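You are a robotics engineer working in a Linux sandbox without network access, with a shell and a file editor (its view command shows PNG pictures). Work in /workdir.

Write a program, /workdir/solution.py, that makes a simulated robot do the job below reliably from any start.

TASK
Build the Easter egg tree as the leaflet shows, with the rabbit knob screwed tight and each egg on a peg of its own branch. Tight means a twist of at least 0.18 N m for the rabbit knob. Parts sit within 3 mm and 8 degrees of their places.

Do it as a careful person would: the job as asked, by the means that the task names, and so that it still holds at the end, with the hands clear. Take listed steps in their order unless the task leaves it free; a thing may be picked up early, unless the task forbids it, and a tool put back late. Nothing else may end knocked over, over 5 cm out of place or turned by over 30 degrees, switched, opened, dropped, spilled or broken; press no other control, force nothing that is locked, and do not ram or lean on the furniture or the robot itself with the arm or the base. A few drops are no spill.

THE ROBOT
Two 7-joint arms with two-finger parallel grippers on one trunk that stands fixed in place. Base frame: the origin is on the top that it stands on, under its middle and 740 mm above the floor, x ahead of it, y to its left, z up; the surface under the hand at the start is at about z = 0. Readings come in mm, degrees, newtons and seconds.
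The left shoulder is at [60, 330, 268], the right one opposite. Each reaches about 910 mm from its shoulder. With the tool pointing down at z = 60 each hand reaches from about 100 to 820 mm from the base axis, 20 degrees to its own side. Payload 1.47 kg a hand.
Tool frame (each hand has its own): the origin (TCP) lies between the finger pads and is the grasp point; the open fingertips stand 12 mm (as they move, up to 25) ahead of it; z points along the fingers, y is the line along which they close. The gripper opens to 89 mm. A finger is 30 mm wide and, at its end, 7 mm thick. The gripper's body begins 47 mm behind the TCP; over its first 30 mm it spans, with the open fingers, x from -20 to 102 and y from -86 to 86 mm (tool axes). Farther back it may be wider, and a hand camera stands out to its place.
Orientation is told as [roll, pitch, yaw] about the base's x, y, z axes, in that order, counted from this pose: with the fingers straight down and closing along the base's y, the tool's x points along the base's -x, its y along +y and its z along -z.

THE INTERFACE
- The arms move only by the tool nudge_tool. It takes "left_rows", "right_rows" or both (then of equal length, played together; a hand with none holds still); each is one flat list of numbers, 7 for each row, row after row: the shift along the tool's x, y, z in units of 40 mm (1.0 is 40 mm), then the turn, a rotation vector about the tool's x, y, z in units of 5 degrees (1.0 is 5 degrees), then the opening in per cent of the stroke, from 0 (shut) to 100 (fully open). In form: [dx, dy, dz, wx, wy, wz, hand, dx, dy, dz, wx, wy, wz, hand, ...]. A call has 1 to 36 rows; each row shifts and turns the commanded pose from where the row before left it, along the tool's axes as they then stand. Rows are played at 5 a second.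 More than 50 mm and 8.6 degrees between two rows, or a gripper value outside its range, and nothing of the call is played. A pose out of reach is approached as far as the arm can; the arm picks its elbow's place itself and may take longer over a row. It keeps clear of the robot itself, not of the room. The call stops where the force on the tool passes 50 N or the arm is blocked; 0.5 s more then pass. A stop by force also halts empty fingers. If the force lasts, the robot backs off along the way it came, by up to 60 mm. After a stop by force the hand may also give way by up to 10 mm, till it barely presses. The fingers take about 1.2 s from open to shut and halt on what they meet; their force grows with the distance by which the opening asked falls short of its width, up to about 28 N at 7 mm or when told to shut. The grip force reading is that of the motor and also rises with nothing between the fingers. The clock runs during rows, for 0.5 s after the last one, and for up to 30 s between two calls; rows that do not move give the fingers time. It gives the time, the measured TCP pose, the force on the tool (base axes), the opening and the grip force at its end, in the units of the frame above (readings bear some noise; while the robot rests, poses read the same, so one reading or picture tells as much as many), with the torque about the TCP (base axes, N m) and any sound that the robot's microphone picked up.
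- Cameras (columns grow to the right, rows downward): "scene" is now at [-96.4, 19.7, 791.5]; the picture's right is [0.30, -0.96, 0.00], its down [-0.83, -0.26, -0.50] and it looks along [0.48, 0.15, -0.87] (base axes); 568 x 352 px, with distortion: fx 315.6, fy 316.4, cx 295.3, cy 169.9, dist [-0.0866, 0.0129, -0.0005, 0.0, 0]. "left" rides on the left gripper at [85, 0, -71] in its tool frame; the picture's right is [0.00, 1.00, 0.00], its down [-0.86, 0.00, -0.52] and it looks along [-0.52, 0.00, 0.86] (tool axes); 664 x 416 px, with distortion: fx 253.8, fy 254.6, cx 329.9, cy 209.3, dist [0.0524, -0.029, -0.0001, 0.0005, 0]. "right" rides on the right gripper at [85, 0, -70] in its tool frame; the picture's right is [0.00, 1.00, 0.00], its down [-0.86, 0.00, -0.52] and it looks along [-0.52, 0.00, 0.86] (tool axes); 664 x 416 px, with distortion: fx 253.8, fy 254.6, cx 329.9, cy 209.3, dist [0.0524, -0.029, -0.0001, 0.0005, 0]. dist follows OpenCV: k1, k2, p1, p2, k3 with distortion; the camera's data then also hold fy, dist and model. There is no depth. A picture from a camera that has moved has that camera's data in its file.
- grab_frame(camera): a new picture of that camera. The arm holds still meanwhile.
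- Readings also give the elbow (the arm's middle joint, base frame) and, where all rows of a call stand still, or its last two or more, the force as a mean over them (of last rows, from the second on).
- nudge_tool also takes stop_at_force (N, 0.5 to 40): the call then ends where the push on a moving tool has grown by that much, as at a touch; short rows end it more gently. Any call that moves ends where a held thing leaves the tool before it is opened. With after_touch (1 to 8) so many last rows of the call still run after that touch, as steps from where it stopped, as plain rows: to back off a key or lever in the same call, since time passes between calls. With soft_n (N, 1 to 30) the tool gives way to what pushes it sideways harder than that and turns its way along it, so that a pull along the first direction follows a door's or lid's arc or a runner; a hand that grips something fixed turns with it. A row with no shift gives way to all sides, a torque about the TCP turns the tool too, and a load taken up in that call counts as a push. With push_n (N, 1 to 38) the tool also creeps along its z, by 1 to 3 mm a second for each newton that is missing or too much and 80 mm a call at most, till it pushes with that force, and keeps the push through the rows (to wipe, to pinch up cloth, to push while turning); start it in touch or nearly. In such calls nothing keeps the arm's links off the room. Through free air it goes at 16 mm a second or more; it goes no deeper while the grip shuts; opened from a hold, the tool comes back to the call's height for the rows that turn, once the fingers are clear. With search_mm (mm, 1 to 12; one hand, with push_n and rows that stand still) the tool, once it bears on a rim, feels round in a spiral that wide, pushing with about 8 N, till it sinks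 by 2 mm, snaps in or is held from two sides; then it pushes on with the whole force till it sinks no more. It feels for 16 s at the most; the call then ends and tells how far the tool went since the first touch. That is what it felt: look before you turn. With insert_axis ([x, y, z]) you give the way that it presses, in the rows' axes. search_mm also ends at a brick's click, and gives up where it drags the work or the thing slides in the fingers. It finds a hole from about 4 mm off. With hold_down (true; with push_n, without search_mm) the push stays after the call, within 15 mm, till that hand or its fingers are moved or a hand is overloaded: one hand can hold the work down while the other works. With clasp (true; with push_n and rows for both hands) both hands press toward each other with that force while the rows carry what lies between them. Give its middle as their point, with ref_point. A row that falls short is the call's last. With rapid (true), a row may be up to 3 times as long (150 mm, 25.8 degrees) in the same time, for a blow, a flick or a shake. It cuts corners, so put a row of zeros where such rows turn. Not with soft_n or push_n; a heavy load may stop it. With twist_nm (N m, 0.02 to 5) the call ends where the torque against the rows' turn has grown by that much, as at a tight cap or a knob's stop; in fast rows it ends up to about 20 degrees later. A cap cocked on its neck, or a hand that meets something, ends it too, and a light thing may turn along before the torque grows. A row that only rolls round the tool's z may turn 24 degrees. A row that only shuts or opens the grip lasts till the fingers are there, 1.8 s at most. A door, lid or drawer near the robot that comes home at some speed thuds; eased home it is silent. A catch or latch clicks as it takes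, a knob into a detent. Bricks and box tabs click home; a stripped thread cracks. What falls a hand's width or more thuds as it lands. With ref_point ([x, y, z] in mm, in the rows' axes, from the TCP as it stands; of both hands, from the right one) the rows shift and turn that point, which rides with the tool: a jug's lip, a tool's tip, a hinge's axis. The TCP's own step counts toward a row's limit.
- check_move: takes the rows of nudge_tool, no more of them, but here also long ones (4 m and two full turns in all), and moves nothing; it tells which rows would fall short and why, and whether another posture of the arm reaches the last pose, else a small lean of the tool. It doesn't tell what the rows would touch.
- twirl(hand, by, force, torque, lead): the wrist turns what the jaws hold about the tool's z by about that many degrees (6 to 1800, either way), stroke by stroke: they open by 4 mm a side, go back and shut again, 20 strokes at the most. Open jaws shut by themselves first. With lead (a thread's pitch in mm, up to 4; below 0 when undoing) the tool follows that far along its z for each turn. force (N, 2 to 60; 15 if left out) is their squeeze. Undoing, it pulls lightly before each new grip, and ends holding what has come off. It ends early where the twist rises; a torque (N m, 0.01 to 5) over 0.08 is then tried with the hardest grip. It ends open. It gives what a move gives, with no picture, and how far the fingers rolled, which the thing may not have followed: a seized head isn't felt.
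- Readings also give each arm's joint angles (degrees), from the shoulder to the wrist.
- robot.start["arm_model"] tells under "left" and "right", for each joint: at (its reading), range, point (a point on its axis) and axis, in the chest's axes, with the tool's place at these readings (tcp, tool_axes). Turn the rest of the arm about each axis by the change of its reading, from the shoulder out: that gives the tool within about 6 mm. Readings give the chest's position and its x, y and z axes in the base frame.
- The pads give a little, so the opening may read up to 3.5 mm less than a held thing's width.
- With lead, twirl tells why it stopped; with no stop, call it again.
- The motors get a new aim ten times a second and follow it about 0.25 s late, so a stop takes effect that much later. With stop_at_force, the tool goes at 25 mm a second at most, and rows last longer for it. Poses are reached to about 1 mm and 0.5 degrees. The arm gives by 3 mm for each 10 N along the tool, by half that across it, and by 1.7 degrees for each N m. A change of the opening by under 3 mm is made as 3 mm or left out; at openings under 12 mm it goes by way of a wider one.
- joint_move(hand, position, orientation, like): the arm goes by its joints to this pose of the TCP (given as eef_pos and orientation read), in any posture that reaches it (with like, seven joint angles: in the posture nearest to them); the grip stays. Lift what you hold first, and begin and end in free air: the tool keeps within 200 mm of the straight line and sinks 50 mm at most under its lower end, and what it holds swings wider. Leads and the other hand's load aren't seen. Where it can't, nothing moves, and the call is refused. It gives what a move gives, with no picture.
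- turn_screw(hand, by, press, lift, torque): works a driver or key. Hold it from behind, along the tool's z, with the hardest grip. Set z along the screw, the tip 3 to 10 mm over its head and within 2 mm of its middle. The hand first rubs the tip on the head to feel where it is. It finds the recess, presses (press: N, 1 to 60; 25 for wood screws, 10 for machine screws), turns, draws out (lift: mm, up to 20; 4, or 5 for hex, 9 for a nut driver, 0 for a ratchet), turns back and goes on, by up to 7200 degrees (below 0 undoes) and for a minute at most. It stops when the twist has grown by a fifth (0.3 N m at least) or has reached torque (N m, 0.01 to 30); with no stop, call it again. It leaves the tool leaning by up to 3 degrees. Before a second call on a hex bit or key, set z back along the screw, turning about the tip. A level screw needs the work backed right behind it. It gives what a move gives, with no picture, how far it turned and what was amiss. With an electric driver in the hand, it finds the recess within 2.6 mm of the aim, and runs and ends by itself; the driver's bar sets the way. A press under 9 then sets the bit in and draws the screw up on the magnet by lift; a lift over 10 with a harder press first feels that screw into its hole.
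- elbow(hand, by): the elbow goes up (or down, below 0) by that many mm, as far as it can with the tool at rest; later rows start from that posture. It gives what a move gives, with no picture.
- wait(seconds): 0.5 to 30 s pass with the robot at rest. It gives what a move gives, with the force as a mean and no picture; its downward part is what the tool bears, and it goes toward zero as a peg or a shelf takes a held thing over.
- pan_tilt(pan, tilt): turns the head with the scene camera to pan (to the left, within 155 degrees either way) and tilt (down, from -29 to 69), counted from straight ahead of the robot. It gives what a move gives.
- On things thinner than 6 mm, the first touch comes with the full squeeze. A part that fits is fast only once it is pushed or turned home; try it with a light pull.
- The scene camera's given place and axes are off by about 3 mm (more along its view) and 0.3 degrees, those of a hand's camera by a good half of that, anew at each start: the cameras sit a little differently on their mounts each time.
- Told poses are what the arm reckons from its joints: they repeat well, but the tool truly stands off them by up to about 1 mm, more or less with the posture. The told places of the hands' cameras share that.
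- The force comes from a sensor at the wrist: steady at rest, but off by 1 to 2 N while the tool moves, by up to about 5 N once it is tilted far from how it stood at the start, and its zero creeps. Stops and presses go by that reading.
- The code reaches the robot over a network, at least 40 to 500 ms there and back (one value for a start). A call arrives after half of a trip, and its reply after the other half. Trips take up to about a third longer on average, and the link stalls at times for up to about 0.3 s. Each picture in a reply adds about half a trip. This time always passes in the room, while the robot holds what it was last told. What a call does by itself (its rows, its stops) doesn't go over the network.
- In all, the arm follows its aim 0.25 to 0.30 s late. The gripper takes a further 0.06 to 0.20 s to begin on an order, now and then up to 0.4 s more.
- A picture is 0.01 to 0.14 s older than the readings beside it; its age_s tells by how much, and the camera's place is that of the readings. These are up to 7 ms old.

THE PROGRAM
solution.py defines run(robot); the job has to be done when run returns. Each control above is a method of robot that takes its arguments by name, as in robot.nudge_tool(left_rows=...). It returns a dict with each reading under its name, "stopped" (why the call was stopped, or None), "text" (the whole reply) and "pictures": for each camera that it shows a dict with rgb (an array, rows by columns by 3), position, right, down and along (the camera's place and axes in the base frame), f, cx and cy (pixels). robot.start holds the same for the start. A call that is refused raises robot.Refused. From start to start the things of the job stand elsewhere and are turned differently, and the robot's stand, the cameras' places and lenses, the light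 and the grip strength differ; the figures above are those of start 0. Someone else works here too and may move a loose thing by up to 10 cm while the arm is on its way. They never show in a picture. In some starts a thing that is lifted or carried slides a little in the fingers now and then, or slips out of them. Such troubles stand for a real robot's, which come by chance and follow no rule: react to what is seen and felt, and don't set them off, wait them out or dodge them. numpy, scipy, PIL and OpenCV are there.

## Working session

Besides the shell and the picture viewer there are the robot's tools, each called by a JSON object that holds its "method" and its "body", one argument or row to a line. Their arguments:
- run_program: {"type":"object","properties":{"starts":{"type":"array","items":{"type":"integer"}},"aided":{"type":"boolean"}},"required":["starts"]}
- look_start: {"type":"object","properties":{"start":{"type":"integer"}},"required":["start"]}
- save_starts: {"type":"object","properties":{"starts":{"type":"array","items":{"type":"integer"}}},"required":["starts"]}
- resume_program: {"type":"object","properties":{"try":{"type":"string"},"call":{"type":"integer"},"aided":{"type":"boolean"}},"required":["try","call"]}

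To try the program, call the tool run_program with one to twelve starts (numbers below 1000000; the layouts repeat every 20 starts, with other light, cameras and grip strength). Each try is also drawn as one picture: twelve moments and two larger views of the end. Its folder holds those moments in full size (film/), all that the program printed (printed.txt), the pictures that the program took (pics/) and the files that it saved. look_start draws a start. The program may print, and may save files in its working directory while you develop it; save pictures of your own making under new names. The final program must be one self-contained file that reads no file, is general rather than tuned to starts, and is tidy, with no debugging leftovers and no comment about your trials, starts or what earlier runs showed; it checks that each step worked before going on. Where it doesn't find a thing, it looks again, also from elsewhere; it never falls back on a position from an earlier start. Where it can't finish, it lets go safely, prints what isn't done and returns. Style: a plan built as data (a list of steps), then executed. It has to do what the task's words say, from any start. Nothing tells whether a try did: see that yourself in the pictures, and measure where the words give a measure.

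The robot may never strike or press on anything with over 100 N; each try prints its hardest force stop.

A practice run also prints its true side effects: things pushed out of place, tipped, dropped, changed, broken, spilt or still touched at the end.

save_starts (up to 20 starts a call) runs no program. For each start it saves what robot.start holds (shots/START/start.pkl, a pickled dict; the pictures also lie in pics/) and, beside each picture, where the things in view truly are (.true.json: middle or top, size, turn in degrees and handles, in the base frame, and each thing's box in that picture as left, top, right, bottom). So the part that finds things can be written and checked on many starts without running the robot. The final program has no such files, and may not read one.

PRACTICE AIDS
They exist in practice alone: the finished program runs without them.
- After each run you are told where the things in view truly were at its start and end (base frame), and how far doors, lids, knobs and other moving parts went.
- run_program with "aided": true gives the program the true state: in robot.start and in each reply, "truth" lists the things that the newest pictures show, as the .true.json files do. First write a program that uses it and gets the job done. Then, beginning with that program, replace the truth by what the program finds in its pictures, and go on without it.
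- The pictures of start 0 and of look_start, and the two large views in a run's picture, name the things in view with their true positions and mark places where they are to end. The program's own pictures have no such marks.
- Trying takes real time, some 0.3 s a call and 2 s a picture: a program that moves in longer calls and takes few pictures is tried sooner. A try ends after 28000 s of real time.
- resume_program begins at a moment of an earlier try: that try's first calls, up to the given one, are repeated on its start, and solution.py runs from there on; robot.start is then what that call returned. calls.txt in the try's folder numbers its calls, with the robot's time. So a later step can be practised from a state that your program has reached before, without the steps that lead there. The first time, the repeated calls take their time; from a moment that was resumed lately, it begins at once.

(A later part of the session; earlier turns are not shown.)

```bash
cd /workdir/dev; ls; wc -l p[0-9]*.py; cat build.sh; cat p0_head.py p1_geom.py p2_parts.py
```

```text
_r.py
base.py
bias3.pkl
build.sh
catch.pkl
debug.py
det3.txt
det4.txt
det5.txt
det_new.txt
det_old.txt
e1.py
e2.py
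e3.py
e4.py
e5.py
e6.py
e7.py
e8.py
e9.py
ed.py
eggs.pkl
lg.sh
lib.py
m.py
mo.py
old1
old2
old3
old4
old5
p0_head.py
p1_geom.py
p2_parts.py
p3_view.py
p4_hand.py
p5_arm.py
p6_find.py
p7_robot.py
p8_plan.py
p90_cell.py
p91_job.py
pl.sh
plan_a.txt
plan_all.txt
plan_b.txt
r.py
reg0.txt
reg1.txt
res.sh
t_arm.py
t_bias.py
t_bias2.py
t_bias3.py
t_cal.py
t_cal2.py
t_catch.py
t_col.py
t_col2.py
t_det.py
t_det2.py
t_dim.py
t_dim2.py
t_dim3.py
t_egg.py
t_egg2.py
t_egg3.py
t_egg4.py
t_egg5.py
t_ex.py
t_fing.py
t_fing2.py
t_fit.py
t_foot.py
t_half.py
t_id.py
t_id2.py
t_k.py
t_k2.py
t_k3.py
t_kin.py
t_kn.py
t_leaf.py
t_leaf2.py
t_load.py
t_load2.py
t_map.py
t_mv.py
t_plan.py
t_pole.py
t_reg.py
t_rel.py
t_show.py
t_slide.py
t_st.py
t_up.py
t_wall.py
t_why.py
t_x.py
tools.py
vt.py
why.py
    19 p0_head.py
   115 p1_geom.py
   115 p2_parts.py
   261 p3_view.py
    62 p4_hand.py
   148 p5_arm.py
   288 p6_find.py
   152 p7_robot.py
   366 p8_plan.py
   248 p90_cell.py
   256 p91_job.py
  2030 total
cd /workdir/dev; cat p[0-9]*.py > lib.py
if [ "$1" = final ]; then cp lib.py ../solution.py; elif [ "$1" = debug ]; then cat lib.py debug.py $2 > ../solution.py; fi
"""Builds the Easter egg tree: threads the branches and beads on the post, screws the
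rabbit knob on and sets the eggs on their pegs.

Lengths are in mm, angles in degrees, forces in N. A pose is a 4 x 4 matrix in the base
frame. A part's own frame lies in the middle of its underside, with z up.
"""
import contextlib
import copy
import functools
import itertools
import math
from collections import Counter, namedtuple

import cv2
import numpy as np
from scipy.ndimage import gaussian_filter1d
from scipy.spatial.distance import cdist
from scipy.spatial.transform import Rotation

# ---------------------------------------------------------------- geometry

X, Y, Z = np.eye(3)
DOWN = np.diag([-1.0, 1.0, -1.0])


def pose(position=(0, 0, 0), axes=None):
    T = np.eye(4)
    T[:3, 3] = position
    if axes is not None:
        T[:3, :3] = axes
    return T


def turn(vector):
    """The rotation matrix of a rotation vector in degrees."""
    return Rotation.from_rotvec(np.asarray(vector, float), degrees=True).as_matrix()


def nearest_rotation(matrix):
    u, _, vt = np.linalg.svd(np.asarray(matrix, float))
    return u @ vt


def turn_between(a, b):
    """The rotation vector, in base axes, that takes the axes of pose a to those of pose b."""
    return Rotation.from_matrix(b[:3, :3] @ a[:3, :3].T).as_rotvec(degrees=True)


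def separation(a, b):
    """How far apart two poses are, a degree counting as a millimetre."""
    return float(np.linalg.norm(np.r_[a[:3, 3] - b[:3, 3], turn_between(a, b)]))


def shifted(T, by):
    return pose(T[:3, 3] + by, T[:3, :3])


def inverse(T):
    return pose(-T[:3, :3].T @ T[:3, 3], T[:3, :3].T)


def apply(T, points):
    return np.asarray(points, float) @ T[:3, :3].T + T[:3, 3]


def unit(v):
    return v / np.maximum(np.linalg.norm(v, axis=-1, keepdims=True), 1e-9)


def angle(a, b):
    return math.degrees(math.acos(np.clip(unit(a) @ unit(b), -1, 1)))


def heading(v):
    return math.degrees(math.atan2(v[1], v[0]))


def wrapped(degrees):
    return (degrees + 180) % 360 - 180


def spun(degrees, position=(0, 0, 0)):
    return pose(position, turn((0, 0, degrees)))


def flat_distance(a, b):
    return float(np.linalg.norm(a[:2, 3] - b[:2, 3]))


def lathe(profile, at=(0, 0)):
    """Points on a body of revolution, from (radius, height) pairs."""
    a = np.linspace(0, 2 * math.pi, 48, endpoint=False)
    return np.concatenate([np.c_[at[0] + r * np.cos(a), at[1] + r * np.sin(a), np.full(48, z)]
                           for r, z in profile])


def slab(half_x, half_y, heights, corner=0.0):
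    """Points on the rims of a rectangular slab with rounded corners."""
    a = np.radians(np.linspace(0, 90, 5))
    quarter = np.r_[np.c_[half_x - corner + corner * np.cos(a), half_y - corner + corner * np.sin(a)],
                    [(x, half_y) for x in np.arange(0, half_x - corner, 12)],
                    [(half_x, y) for y in np.arange(0, half_y - corner, 12)]]
    rim = np.concatenate([quarter * s for s in ((1, 1), (-1, 1), (-1, -1), (1, -1))])
    return np.concatenate([np.c_[rim, np.full(len(rim), z)] for z in heights])


def box(low, high):
    """A box as (pose of its middle, half sizes)."""
    low, high = np.asarray(low, float), np.asarray(high, float)
    return pose((low + high) / 2), np.abs(high - low) / 2


def moved_boxes(T, boxes):
    return [(T @ middle, half) for middle, half in boxes]


def moved_balls(T, balls):
    return np.c_[apply(T, balls[:, :3]), balls[:, 3]]


def corners(boxes):
    signs = np.array(list(itertools.product((-1, 1), repeat=3)))
    return np.array([apply(middle, signs * half) for middle, half in boxes])


def box_gaps(points, boxes):
    """The distance of each point from each box, below 0 inside it; the boxes make the first axis."""
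    frames = np.array([middle for middle, _ in boxes], np.float32)
    halves = np.array([half for _, half in boxes], np.float32)[:, None]
    beyond = np.abs((points.reshape(-1, 3).astype(np.float32) - frames[:, None, :3, 3]) @ frames[:, :3, :3]) - halves
    gaps = np.linalg.norm(np.maximum(beyond, 0), axis=-1) + np.minimum(beyond.max(-1), 0)
    return gaps.reshape(len(boxes), *points.shape[:-1])


# ---------------------------------------------------------------- the parts

# A convex piece of a part, whose outline can be looked for. Pieces with a tone are
# searched from afar by their colour, which reaches `depth` inward from the outline;
# sharp ones are then measured by their edges. The outline counts only `above` a height.
# A painted piece is a light ring round the part, of which only the near side shows.
Piece = namedtuple("Piece", "points tone sharp depth above painted", defaults=(None, True, 6.0, -1.0, False))
# Boxes and balls (x, y, z, radius) both fill the part; `width` is where it is gripped,
# and spins are the turns that leave it the same.
Shape = namedtuple("Shape", "family tone width middle height spins pieces boxes balls")

BRANCH_THICKNESS, PEG_TOP, BEAD_HEIGHT = 14.0, 25.0, 34.0
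PLATE_TOP, COLLAR_TOP, POST_TOP, STUD_TOP = 25.0, 40.0, 197.0, 209.0
BRANCH_LENGTHS = {"longest branch": 260.0, "long branch": 218.0, "short branch": 170.0,
                  "shortest branch": 130.0}
EGG_COLOURS = ("pink", "blue", "yellow", "purple")
EGG_PROFILE = [(11.0, 0), (13.9, 3), (16.3, 7), (18.2, 12), (19.1, 17), (19.2, 22), (18.45, 27), (17.1, 32),
               (15.0, 37), (12.2, 42), (8.7, 46), (4.55, 48.7), (0.0, 50)]
EGG_STRIPES = [(19.2, 17.2), (18.8, 25.25)]
KNOB_PROFILE = [(12.7, 0), (15.9, 4), (15.9, 21), (11.0, 30)]
ALL_ROUND = range(0, 360, 15)


def peg_reach(kind):
    return BRANCH_LENGTHS[kind] / 2 - 15.0


def peg_piece(x):
    return Piece(lathe([(2.9, BRANCH_THICKNESS), (2.9, PEG_TOP - 1.2), (1.9, PEG_TOP - 0.2)], (x, 0)))


def branch_shape(kind):
    half, reach = BRANCH_LENGTHS[kind] / 2, peg_reach(kind)
    pieces = [Piece(slab(half, 14, (0, BRANCH_THICKNESS), 6), "green", False, 12),
              Piece(slab(half - 0.2, 13.9, (BRANCH_THICKNESS,), 6)), Piece(slab(7.45, 7.45, (BRANCH_THICKNESS,))),
              peg_piece(reach), peg_piece(-reach)]
    balls = [(x, y, 7, 8) for x in np.linspace(7 - half, half - 7, int(half / 5)) for y in (-6.5, 6.5)]
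    balls += [(x, 0, PEG_TOP - 4, 4.5) for x in (-reach, reach)]
    return Shape("branch", "green", 28.0, 7.0, PEG_TOP, (0, 180), pieces,
                 [box((-half, -14, 0), (half, 14, BRANCH_THICKNESS))], np.array(balls))


def egg_shape(colour):
    boxes = [box((-12, -12, 0), (12, 12, 47)), box((-16.5, -16.5, 7), (16.5, 16.5, 35))]
    pieces = [Piece(lathe(EGG_PROFILE), colour, True, 15, above=19),
              Piece(lathe([(18.6, 26.6)]), colour, False, 15, painted=True),
              *(Piece(lathe([stripe]), painted=True) for stripe in EGG_STRIPES)]
    return Shape("egg", colour, 38.0, 22.0, 50.0, ALL_ROUND, pieces, boxes,
                 np.array([(0, 0, 19.5, 19.5), (0, 0, 35, 15)]))


def bead_shape():
    pieces = [Piece(lathe([(16.1, 0), (17, 0.9), (17, BEAD_HEIGHT - 0.9)]), "wood", True, 5),
              Piece(lathe([(11.15, BEAD_HEIGHT)]))]
    balls = [(x, y, z, 10) for x in (-5.5, 5.5) for y in (-5.5, 5.5) for z in (7, 17, 27)]
    return Shape("bead", "wood", 33.0, 17.0, BEAD_HEIGHT, ALL_ROUND, pieces,
                 [box((-15, -15, 0), (15, 15, BEAD_HEIGHT))], np.array(balls))


def knob_shape():
    return Shape("knob", "white", 32.0, 14.0, 59.0, ALL_ROUND, [Piece(lathe(KNOB_PROFILE), "white", True, 12)],
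                 [box((-14, -14, 0), (14, 14, 30)), box((-10, -10, 30), (10, 10, 59))],
                 np.array([(0, 0, 14, 17), (0, 0, 36, 11), (0, 0, 48, 13)]))


def foot_shape():
    post = np.r_[slab(6.9, 6.9, np.arange(COLLAR_TOP, POST_TOP - 6, 12)), slab(6.9, 6.9, (POST_TOP - 3,)),
                 slab(4, 4, (POST_TOP,))]
    pieces = [Piece(slab(95, 65, (0, PLATE_TOP), 1), "white", False, 30), Piece(slab(94.7, 64.7, (PLATE_TOP,), 1)),
              Piece(post), Piece(lathe([(2.8, POST_TOP), (2.8, STUD_TOP - 1), (2, STUD_TOP)]))]
    balls = [(x, y, 12, 14) for x in np.linspace(-84, 84, 11) for y in np.linspace(-54, 54, 8)]
    balls += [(0, 0, 22, 19)] + [(0, 0, z, 9) for z in np.linspace(44, POST_TOP - 6, 19)] + [(0, 0, STUD_TOP - 4, 4)]
    boxes = [box((-95, -65, 0), (95, 65, PLATE_TOP)), box((-18, -18, PLATE_TOP), (18, 18, COLLAR_TOP)),
             box((-7, -7, COLLAR_TOP), (7, 7, POST_TOP - 2)), box((-2.5, -2.5, POST_TOP), (2.5, 2.5, STUD_TOP))]
    return Shape("foot", "white", 14.0, 12.0, STUD_TOP, (0, 180), pieces, boxes, np.array(balls))


# A part's place on the tree. `height` counts from the table, or from the branch that the part
# stands `on`, at one `end` or in the middle; `turn` is a branch's direction from the foot's long side.
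Place = namedtuple("Place", "kind height turn on end", defaults=(0, None, 0))


def tip_height(place):
    """How far above its place a part meets the tip of its stud or peg."""
    return (PEG_TOP if place.on else STUD_TOP) - place.height


SHAPES = {**{kind: branch_shape(kind) for kind in BRANCH_LENGTHS},
          **{colour + " egg": egg_shape(colour) for colour in EGG_COLOURS},
          "bead": bead_shape(), "rabbit knob": knob_shape(), "foot": foot_shape()}


class Thing:
    """One part, with its pose; `distance` is how far off the camera was that measured it."""

    def __init__(self, kind, where, distance=0.0, shape=None):
        self.kind, self.shape, self.pose, self.distance = kind, shape or SHAPES[kind], where, distance

    @property
    def middle(self):
        return apply(self.pose, (0, 0, self.shape.middle))

    @property
    def upright(self):
        return self.pose[2, 2] > 0.9

    @property
    def boxes(self):
        return moved_boxes(self.pose, self.shape.boxes)

    @property
    def balls(self):
        return moved_balls(self.pose, self.shape.balls)
```

```bash
cd /workdir/dev; cat p91_job.py
```

```text
# ---------------------------------------------------------------- the job

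# A step that is not `needed` is left out if it does not succeed.
Step = namedtuple("Step", "action place needed", defaults=(None, True))

PLAN = [
    Step("survey"),
    Step("site_foot", needed=False),
    Step("make_room", needed=False),
    Step("thread", Place("longest branch", 40)),
    Step("thread", Place("bead", 54)),
    Step("thread", Place("long branch", 88, turn=90)),
    Step("thread", Place("bead", 102)),
    Step("thread", Place("short branch", 136)),
    Step("thread", Place("bead", 150)),
    Step("thread", Place("shortest branch", 184, turn=90)),
    Step("screw_on", Place("rabbit knob", BRANCH_THICKNESS, on="shortest branch")),
    *(Step("peg", Place(colour + " egg", BRANCH_THICKNESS, on=branch, end=end))
      for colour, branch in zip(EGG_COLOURS, BRANCH_LENGTHS) for end in (1, -1)),
    Step("inspect"),
]

MOST_SETBACKS, MOST_SHIFTS, MOST_CATCHES = 8, 6, 12
SEATED, LONG_LEVER = 7.0, 50.0
# Where a hole is tried over its post or peg, one after the other; x points toward the hand's camera.
SIDESTEPS = [(x - 0.4, y, 0) for x, y in ((0, 0), (-1.3, 0), (1.3, 0), (0, -1.3), (0, 1.3), (-2.6, 0), (2.6, 0))]
# The knob is wound on till it is snug, and then tightened under a push that keeps the foot from turning along.
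SNUG, TIGHT, STEADYING_PUSH = 0.07, 0.27, 7
STROKE, MOST_STROKES, THREAD_LENGTH = 140, 22, 4 * 360


def describe(step):
    return " ".join([step.action.replace("_", " "), *([step.place.kind] if step.place else [])])


class Builder(Workplace):
    """Carries out a plan; each action is the method of that name."""

    def __init__(self, robot, plan):
        super().__init__(robot)
        self.plan, self.done = plan, set()
        self.surveys = self.wound = 0

    def open_places(self):
        return [step.place for step in self.plan if step.place and step.place not in self.table.built]

    def missing(self):
        """Whether a part that is still needed has not been found."""
        lacking = Counter(place.kind for place in self.open_places()) - Counter(thing.kind for thing in self.table.loose)
        return bool(lacking) or self.table.foot is None

    def in_place(self, place, view):
        """How well a view shows a part at its place, as a Sighting."""
        part = self.table.built.get(place) or Thing(place.kind, self.table.target(place))
        boxes = self.table.boxes(but=part)
        found = best_fit(fit(view, shifted(part.pose, height * Z), part.shape, (0.8, 0.8, 3, 0.5, 0.5, 2), boxes)
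                         for height in (0, 3, 6)) or Fit(part.pose, 0.0, 0)
        return Sighting(Thing(part.kind, found.pose), found.support, *colour_match(view, found.pose, part.shape, boxes))

    def confirm(self, place, view):
        """Takes a part off the list of built ones if a view shows its place empty."""
        seen = self.in_place(place, view)
        if seen.share > 0.4 and seen.colour < 0.2 and (place.end or not seen.support):
            del self.table.built[place]
            self.done = {step for step in self.done if step.place != place}
            raise Trouble(f"the {place.kind} is not at its place")

    def line_up(self, hand, place, aside):
        """Measures the held part and its place from one picture and takes the part to just above the tip.

        Gives the tool's pose with the part seated.
        """
        view, tip = self.look(hand), tip_height(place)
        self.measure_place(place, view)
        if not self.measure_load(hand, view):
            raise Trouble(f"the {place.kind} cannot be made out between the fingers")
        seat = hand.holding_at(self.table.target(place))
        boxes = hand_boxes(hand.load.shape.width + FINGER_ROOM)
        if self.planner.obstacles(hand).gaps(rising(seat, tip), boxes).min() < -1:
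            raise Trouble(f"the {place.kind} has slid too far between the fingers")
        hand.go(shifted(seat, aside + (tip + HOVER - 4) * Z), stride=8)
        hand.feel([(shifted(seat, aside + (tip + 5) * Z), 4)] * 2, 4)
        return seat

    def slide_down(self, hand, seat, mouth, force):
        """Lowers the part, slowly at the mouth of its hole; gives the height at which it stops and the push on it."""
        legs = [(mouth + 2, 3), (max(mouth - 7, 4), 0.8), (4, 5), (-0.5, 1.1)]
        free, height = hand.force, hand.tool[2, 3] - seat[2, 3]
        hand.feel([(shifted(seat, h * Z), stride) for h, stride in legs if h < height], force)
        return hand.tool[2, 3] - seat[2, 3], (hand.force - free) * (1, 1, 0)

    def bring_home(self, place, mouth, force):
        """Fetches a part, lowers it onto its post or peg and lets go; gives the hand and where it held the part.

        Where the part catches, the hand gives way to the push or else tries a step aside. A branch that is held far
        from its hole tilts between the fingers each time, so it is pressed less and measured anew sooner.
        """
        tip = tip_height(place)
        hand = self.fetch(place.kind, self.table.target(place), tip + HOVER)
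        force, patience = (3, 2) if abs(hand.load.pose[0, 3]) > LONG_LEVER else (force, 6)
        sidesteps = itertools.cycle(apply(spun(facing_of(hand.tool)), SIDESTEPS))
        aside = next(sidesteps)
        for _ in range(MOST_CATCHES // patience):
            seat = self.line_up(hand, place, aside)
            for _ in range(patience):
                height, push = self.slide_down(hand, shifted(seat, aside), mouth, force)
                if height < SEATED:
                    self.table.add(place)
                    return hand, hand.let_go().pose
                yielding = (hand.tool - seat)[:3, 3] * (1, 1, 0) + unit(push) * min(1.2, np.linalg.norm(push))
                aside = yielding if np.linalg.norm(push) > 0.8 else next(sidesteps)
                hand.go(shifted(hand.aim, 3 * Z), shifted(seat, aside + (height + 4) * Z), stride=3)
            hand.go(shifted(seat, (tip + HOVER) * Z), stride=15)
        raise Trouble(f"the {place.kind} does not go down to its place")

    def leave(self, hand, place):
        """Draws the open hand up and checks that the part stays."""
        hand.lift(tip_height(place) + HOVER + 15)
        self.confirm(place, self.look(hand))

    def put_on(self, place, mouth, force):
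        if place not in self.table.built:
            self.leave(self.bring_home(place, mouth, force)[0], place)

    def return_to(self, place):
        """Lowers a hand round a part that stands on the tree; gives the hand and the part's pose."""
        part = self.table.built[place]
        move = self.planner.best_move(part, fitting_grasps(part.kind), [part.pose], HOVER)
        if move is None:
            raise Trouble(f"no hand can reach the {part.kind}")
        rise = self.approach(move)
        view = self.look(move.hand)
        self.measure_place(place, view)
        part.pose = self.table.target(place)
        self.confirm(place, view)
        offset = part.pose[:3, 3] - (move.pick @ inverse(move.grasp))[:3, 3]
        self.close_in(move.hand, part, shifted(move.pick, offset + 3 * Z), rise)
        return move.hand, part.pose

    def wind(self, hand, axis, height):
        """Turns the knob stroke by stroke, with the wrist in the middle of its range; tells whether it became tight."""
        ready = hand.chain.from_polar(*hand.chain.polar(axis)[:2], height, STROKE / 2, 0)
        for _ in range(MOST_STROKES):
            hand.go(ready)
            self.wound += STROKE
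            if hand.twirl(STROKE, SNUG):
                hand.go(ready)
                if hand.twist(STROKE, TIGHT, STEADYING_PUSH):
                    return True
        return False

    # ---- the actions

    def survey(self, _=None):
        """Looks from one place after another until all parts are found."""
        if self.table is None:
            self.find_table()
        self.table.observe(self.overview())
        views, self.surveys = self.viewpoints((0, 12, -12)[self.surveys % 3]), self.surveys + 1
        while self.missing() and (view := next(views, None)):
            self.table.observe(view)
        if self.missing():
            self.table.ghosts.clear()
        if self.table.foot is None:
            raise Trouble("the foot is not in sight")

    def site_foot(self, _):
        move = self.planner.foot_move()
        if move:
            self.shift_foot(move)

    def make_room(self, _):
        for _ in range(MOST_SHIFTS):
            move = next(filter(None, map(self.planner.shift_move, self.planner.in_the_way(self.open_places()))), None)
            if move is None:
                return
            self.shift(move)

    def thread(self, place):
        self.put_on(place, POST_TOP - place.height, 6)

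    def peg(self, place):
        self.put_on(place, tip_height(place), 3)

    def screw_on(self, place):
        if place in self.table.built:
            hand, axis = self.return_to(place)
        else:
            (hand, axis), self.wound = self.bring_home(place, tip_height(place), 3), 0
        tight = self.wind(hand, axis, (self.table.target(place) @ fitting_grasps(place.kind)[0].pose)[2, 3] + 3)
        self.leave(hand, place)
        if not tight or self.wound < THREAD_LENGTH:
            raise Trouble(f"the {place.kind} does not go tight on its seat")

    def inspect(self, _):
        view = self.overview()
        for place in [place for place in self.table.built if place.end]:
            self.confirm(place, view)

    # ---- getting through the plan

    def recover(self, step):
        """Gets the hand free and empty after a setback, and looks at everything anew."""
        if self.move:
            hand, place = self.move.hand, step.place
            self.withdraw(hand)
            view = self.look(hand)
            if place and place not in self.table.built and not hand.load:
                seen = self.in_place(place, view)
                if seen.share > 0.4 and seen.support > 0.6 and seen.contrast > 0.4:
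                    self.table.add(place)
            self.table.observe(view)
            if hand.load:
                self.set_aside(hand)
            self.planner.failed.append(self.move)
            self.move = None
        self.survey()

    def carry_out(self):
        """Takes the steps in their order, each again after a setback; gives those that are not done."""
        setbacks, upset = Counter(), False
        while (to_do := [step for step in self.plan if step not in self.done]) and setbacks[to_do[0]] <= MOST_SETBACKS:
            step = to_do[0]
            try:
                if upset:
                    self.recover(step)
                else:
                    if step.needed or setbacks[step] < MOST_SETBACKS / 2:
                        getattr(self, step.action)(step.place)
                        print("Done:", describe(step))
                    self.done.add(step)
                    self.move = None
                upset = False
            except Trouble as trouble:
                print(f"Setback in step '{describe(step)}': {trouble}")
                setbacks[step] += 1
                upset = True
        return to_do

    def stand_back(self):
        """Sets down what is still held, straight down if there is no better way, and takes the hands away."""
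        for hand, action in itertools.product(self.hands if self.table else (), ("set_aside", "lower", "park")):
            try:
                if action == "park" or hand.load:
                    self.withdraw(hand)
                    getattr(self, action)(hand)
            except Trouble as trouble:
                print("While standing back:", trouble)


def run(robot):
    builder = Builder(robot, PLAN)
    not_done = builder.carry_out()
    if not_done:
        builder.stand_back()
        print("Not done:", "; ".join(describe(step) for step in not_done))
```

```bash
cd /workdir/dev; cat p90_cell.py
```

```text
# ---------------------------------------------------------------- looking at parts and carrying them

# Where the hands' cameras look from, as (distance, azimuth, roll) about the shoulder, outward counted positive.
VIEWPOINTS = ((330, 0, 0), (330, -45, 0), (330, 40, 0), (280, -70, 60), (500, 0, 150), (540, -25, 0), (480, 35, 90),
              (560, -40, -70))


def slides(load):
    """Poses to which a held part may have slid between the fingers, the nearest first."""
    steps = itertools.product((0, 3.5, -3.5, 7, -7, 11, -11), (0, 4, -4, 8, 12), (0, 3, -3, 7, -7, 12, -12))
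    for x, z, tilt in sorted(steps, key=np.linalg.norm):
        yield pose((x, 0, z), turn((0, tilt, 0))) @ load.pose


class Workplace:
    """The two hands, what they know of the table, and the handling of single parts."""

    def __init__(self, robot):
        self.robot = robot
        self.hands = [Hand(robot, side) for side in ("left", "right")]
        self.tones = {}
        self.table = self.planner = self.move = None

    def view(self, picture, hand=None):
        view = View(picture)
        if hand:
            view.camera = hand.tool @ hand.mount
        view.screens = [*MAST_BOXES, *(b for h in self.hands for b in h.screens(own_camera=h is hand))]
        if hand not in self.tones:
            self.tones[hand] = table_tone(view)
        view.table_tone = self.tones[hand]
        return view

    def look(self, hand=None):
        """A new view from a hand's camera, or from the head's."""
        camera = hand.side if hand else "scene"
        return self.view(self.robot.grab_frame(camera=camera)["pictures"][camera], hand)

    def find_table(self):
        """Finds the leaflet, which tells where the table is, and the parts that show without moving an arm."""
        pictures = self.robot.start["pictures"]
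        views = [self.view(pictures["scene"]), *(self.view(pictures[hand.side], hand) for hand in self.hands)]
        for pan in (0, 25, -25, 0):
            leaflet = find_leaflet(views)
            if leaflet is not None:
                self.table = Table(leaflet)
                self.planner = Planner(self.table, self.hands)
                for view in views:
                    self.table.observe(view)
                return
            self.robot.pan_tilt(pan=pan, tilt=45)
            views.append(self.look())
        raise Trouble("the leaflet is not in sight")

    def overview(self):
        """The head's view with both arms out of the way."""
        self.planner.aside = PARKINGS[0]
        for hand in self.hands:
            self.park(hand)
        self.robot.pan_tilt(pan=0, tilt=62)
        return self.look()

    def viewpoints(self, variation):
        """The views of the hands' cameras from one place after another."""
        for (distance, azimuth, roll), hand in itertools.product(VIEWPOINTS, self.hands):
            outward = np.sign(hand.chain.shoulder[1])
            spot = hand.chain.from_polar(distance, outward * (azimuth + variation), SAFE_HEIGHT, outward * roll, 0)
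            self.swing_to(hand, spot, hand.chain.plain([spot])[0][0])
            yield self.look(hand)

    def refined(self, thing, view, point, sigma, spins):
        """The pose of a level part of the tree, measured most exactly at one point of it; None if it is not there."""
        boxes = [*self.table.boxes(but=thing), *(b for h in self.hands if h.load for b in moved_boxes(h.tool, h.load.boxes))]
        found = best_fit(fit(view, thing.pose @ spun(spin), thing.shape, sigma, boxes, reach)
                         for spin in spins for reach in (2.5, 10, 20))
        if found is None:
            return None
        level = spun(heading(found.pose[:3, 0]), thing.pose[:3, 3])
        return shifted(level, (apply(found.pose, point) - apply(level, point)) * (1, 1, 0))

    def measure_tree(self, view):
        found = self.refined(self.table.foot, view, (0, 0, POST_TOP), (5, 5, 0.7, 0.2, 0.2, 4), (0, 8, -8, 16, -16))
        if found is None:
            raise Trouble("the foot is not where it was seen")
        self.table.move_tree(Thing("foot", found))

    def measure_place(self, place, view):
        """Measures the tree, and the branch that a place is on, which has some play on the post."""
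        self.measure_tree(view)
        if place.on:
            branch, peg = self.table.carrier(place), (place.end * peg_reach(place.on), 0, PEG_TOP)
            found = self.refined(branch, view, peg, (1.5, 1.5, 0.7, 0.5, 0.5, 2), (0, 2, -2, 4, -4))
            if found is not None:
                branch.pose = found

    def measure_load(self, hand, view):
        """Finds out how the part sits between the fingers; tells whether it could."""
        own, boxes = view.seen_from(hand.tool), moved_boxes(inverse(hand.tool), self.table.boxes())
        fits = (fit(own, T, hand.load.shape, (3, 0.5, 1.5, 0.5, 1.5, 0.5), boxes) for T in slides(hand.load))
        found = best_fit((f._replace(support=f.support - 0.012 * separation(f.pose, hand.load.pose)) for f in fits), 0.42)
        if found:
            hand.load.pose = found.pose
        return found is not None

    def drive(self, hand, goal):
        """Takes a hand and its load to a pose by a clear way."""
        path = self.planner.way(hand, goal)
        if path is None:
            raise Trouble(f"there is no clear way for the {hand.side} hand")
        hand.travel(path)

    def withdraw(self, hand):
        """Draws a hand straight up till it is clear of the parts, or as far as it gets."""
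        with contextlib.suppress(Trouble):
            for _ in range(8):
                if self.planner.parts().gaps(rising(hand.tool, 30), hand.boxes()).min() > 15:
                    return
                hand.lift(30)

    def rise(self, hand):
        """Takes a hand up to where it can swing round freely, by the first way that it can keep to."""
        ways = self.planner.ways_up(hand)
        while hand.tool[2, 3] < SAFE_HEIGHT - 55:
            path = next(ways, None)
            if path is None:
                raise Trouble(f"the {hand.side} hand cannot get up")
            with contextlib.suppress(Trouble):
                hand.travel(path)

    def park(self, hand):
        park, posture = parking(hand.chain, self.planner.aside)
        if np.abs(hand.joints - posture).max() > 5:
            self.rise(hand)
            hand.swing(park, posture)

    def swing_to(self, hand, gate, posture):
        for other in self.hands:
            if other is not hand:
                self.park(other)
        self.rise(hand)
        hand.swing(gate, posture)

    def approach(self, move):
        """Brings the open hand over the part of a move; gives its height above the grasp."""
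        self.move, self.planner.aside, rise = move, move.aside, pick_rise(move.thing, move.pick)
        self.swing_to(move.hand, move.gate, move.posture)
        move.hand.grip = FULL_OPENING
        self.drive(move.hand, shifted(move.pick, rise * Z))
        return rise

    def close_in(self, hand, part, tool, rise):
        """Lowers the fingers to both sides of a part."""
        hand.grip = part.shape.width + FINGER_ROOM
        if self.planner.obstacles(but=part).gaps(rising(tool, rise), hand_boxes(hand.grip)).min() < 1:
            raise Trouble(f"there is no room to take the {part.kind}")
        hand.go(shifted(tool, rise * Z), shifted(tool, (rise - 20) * Z), stride=12)
        if hand.feel([(tool, 5), (tool, 5)], 5):
            raise Trouble(f"the hand touched something beside the {part.kind}")

    def pick(self, move):
        """Goes to the part, looks at it closely and lifts it."""
        hand, thing = move.hand, move.thing
        rise = self.approach(move)
        shown = self.table.observe(self.look(hand), thing.middle, 220)
        part = next((t for t in shown if t.kind == thing.kind and np.linalg.norm(t.middle - thing.middle) < 18), None)
        if part is None:
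            self.table.forget(thing)
            raise Trouble(f"the {thing.kind} is not where it was seen")
        tool = min((part.pose @ spun(spin) @ move.grasp for spin in part.shape.spins),
                   key=lambda T: np.linalg.norm(turn_between(T, move.pick)))
        if np.linalg.norm(turn_between(tool, move.pick)) > 20:
            raise Trouble(f"the {thing.kind} lies otherwise than it seemed")
        self.close_in(hand, part, tool, rise)
        hand.set_grip(0)
        if abs(hand.opening - part.shape.width + 1.5) > 4.5:
            hand.set_grip(part.shape.width + FINGER_ROOM)
            raise Trouble(f"the fingers did not close on the {thing.kind}")
        self.table.loose.remove(part)
        hand.load = Thing(part.kind, inverse(hand.tool) @ tool @ inverse(move.grasp))
        hand.load.pose[1, 3] = 0
        hand.lift(rise)

    def set_down(self, hand, place):
        """Sets the load down on the table, with the tool near a pose."""
        target = place @ hand.load.pose
        self.drive(hand, shifted(place, SET_DOWN_RISE * Z))
        known = self.measure_load(hand, self.look(hand))
        seat = hand.holding_at(target)
        hand.go(shifted(seat, (20 if known else 45) * Z), stride=15)
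        hand.feel([(shifted(seat, 5 * Z), 4 if known else 2), (shifted(seat, -2 * Z), 1.2)], 2.5)
        part = hand.let_go()
        part.pose = target
        self.table.loose.append(part)
        hand.lift(SET_DOWN_RISE + 15)

    def shift(self, move):
        self.pick(move)
        self.set_down(move.hand, move.place)

    def shift_foot(self, move):
        """Takes the foot by its post and sets it down a little way off."""
        hand, foot, rise = move.hand, move.thing, self.approach(move)
        self.measure_tree(self.look(hand))
        tool, place = (min((T @ spun(spin) @ move.grasp for spin in foot.shape.spins), key=lambda P: separation(P, move.pick))
                       for T in (foot.pose, move.place @ inverse(move.grasp)))
        self.close_in(hand, foot, tool, rise)
        hand.set_grip(0)
        try:
            hand.go(shifted(tool, 8 * Z), shifted(place, 8 * Z), stride=4)
            hand.feel([(shifted(place, -2 * Z), 1.2)], 5)
        finally:
            self.table.move_tree(Thing("foot", spun(heading(hand.tool[:3, 1]) - 90, hand.tool[:3, 3] * (1, 1, 0))))
            hand.set_grip(foot.shape.width + FINGER_ROOM)
        hand.lift(rise)
        self.measure_tree(self.look(hand))

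    def set_aside(self, hand):
        place = self.planner.way_down(hand)
        if place is None:
            raise Trouble(f"there is no place to set the {hand.load.kind} down")
        self.set_down(hand, place)

    def lower(self, hand):
        """Takes the load straight down till it touches something, and lets go."""
        hand.feel([(shifted(hand.aim, -hand.aim[2, 3] * Z), 2.5)], 3)
        self.table.loose.append(hand.let_go())

    def fetch(self, kind, target, rise):
        """Gets a part into a hand and `rise` above a target pose, first moving it on the table if need be."""
        for _ in range(4):
            parts = [thing for thing in self.table.loose if thing.kind == kind]
            if not parts:
                raise Trouble(f"no {kind} is in sight")
            moves = [self.planner.best_move(t, fitting_grasps(kind), [target], rise) for t in parts if t.upright]
            move = min(filter(None, moves), key=lambda m: m.cost, default=None)
            if move:
                self.pick(move)
                self.drive(move.hand, shifted(move.place, rise * Z))
                return move.hand
            shifts = itertools.chain((self.planner.shift_move(t, target, rise) for t in parts),
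                                     map(self.planner.shift_move, [*self.table.neighbours(parts), *parts]))
            move = next(filter(None, shifts), None)
            if move is None:
                break
            self.shift(move)
        raise Trouble(f"no hand can take the {kind} to its place")
```

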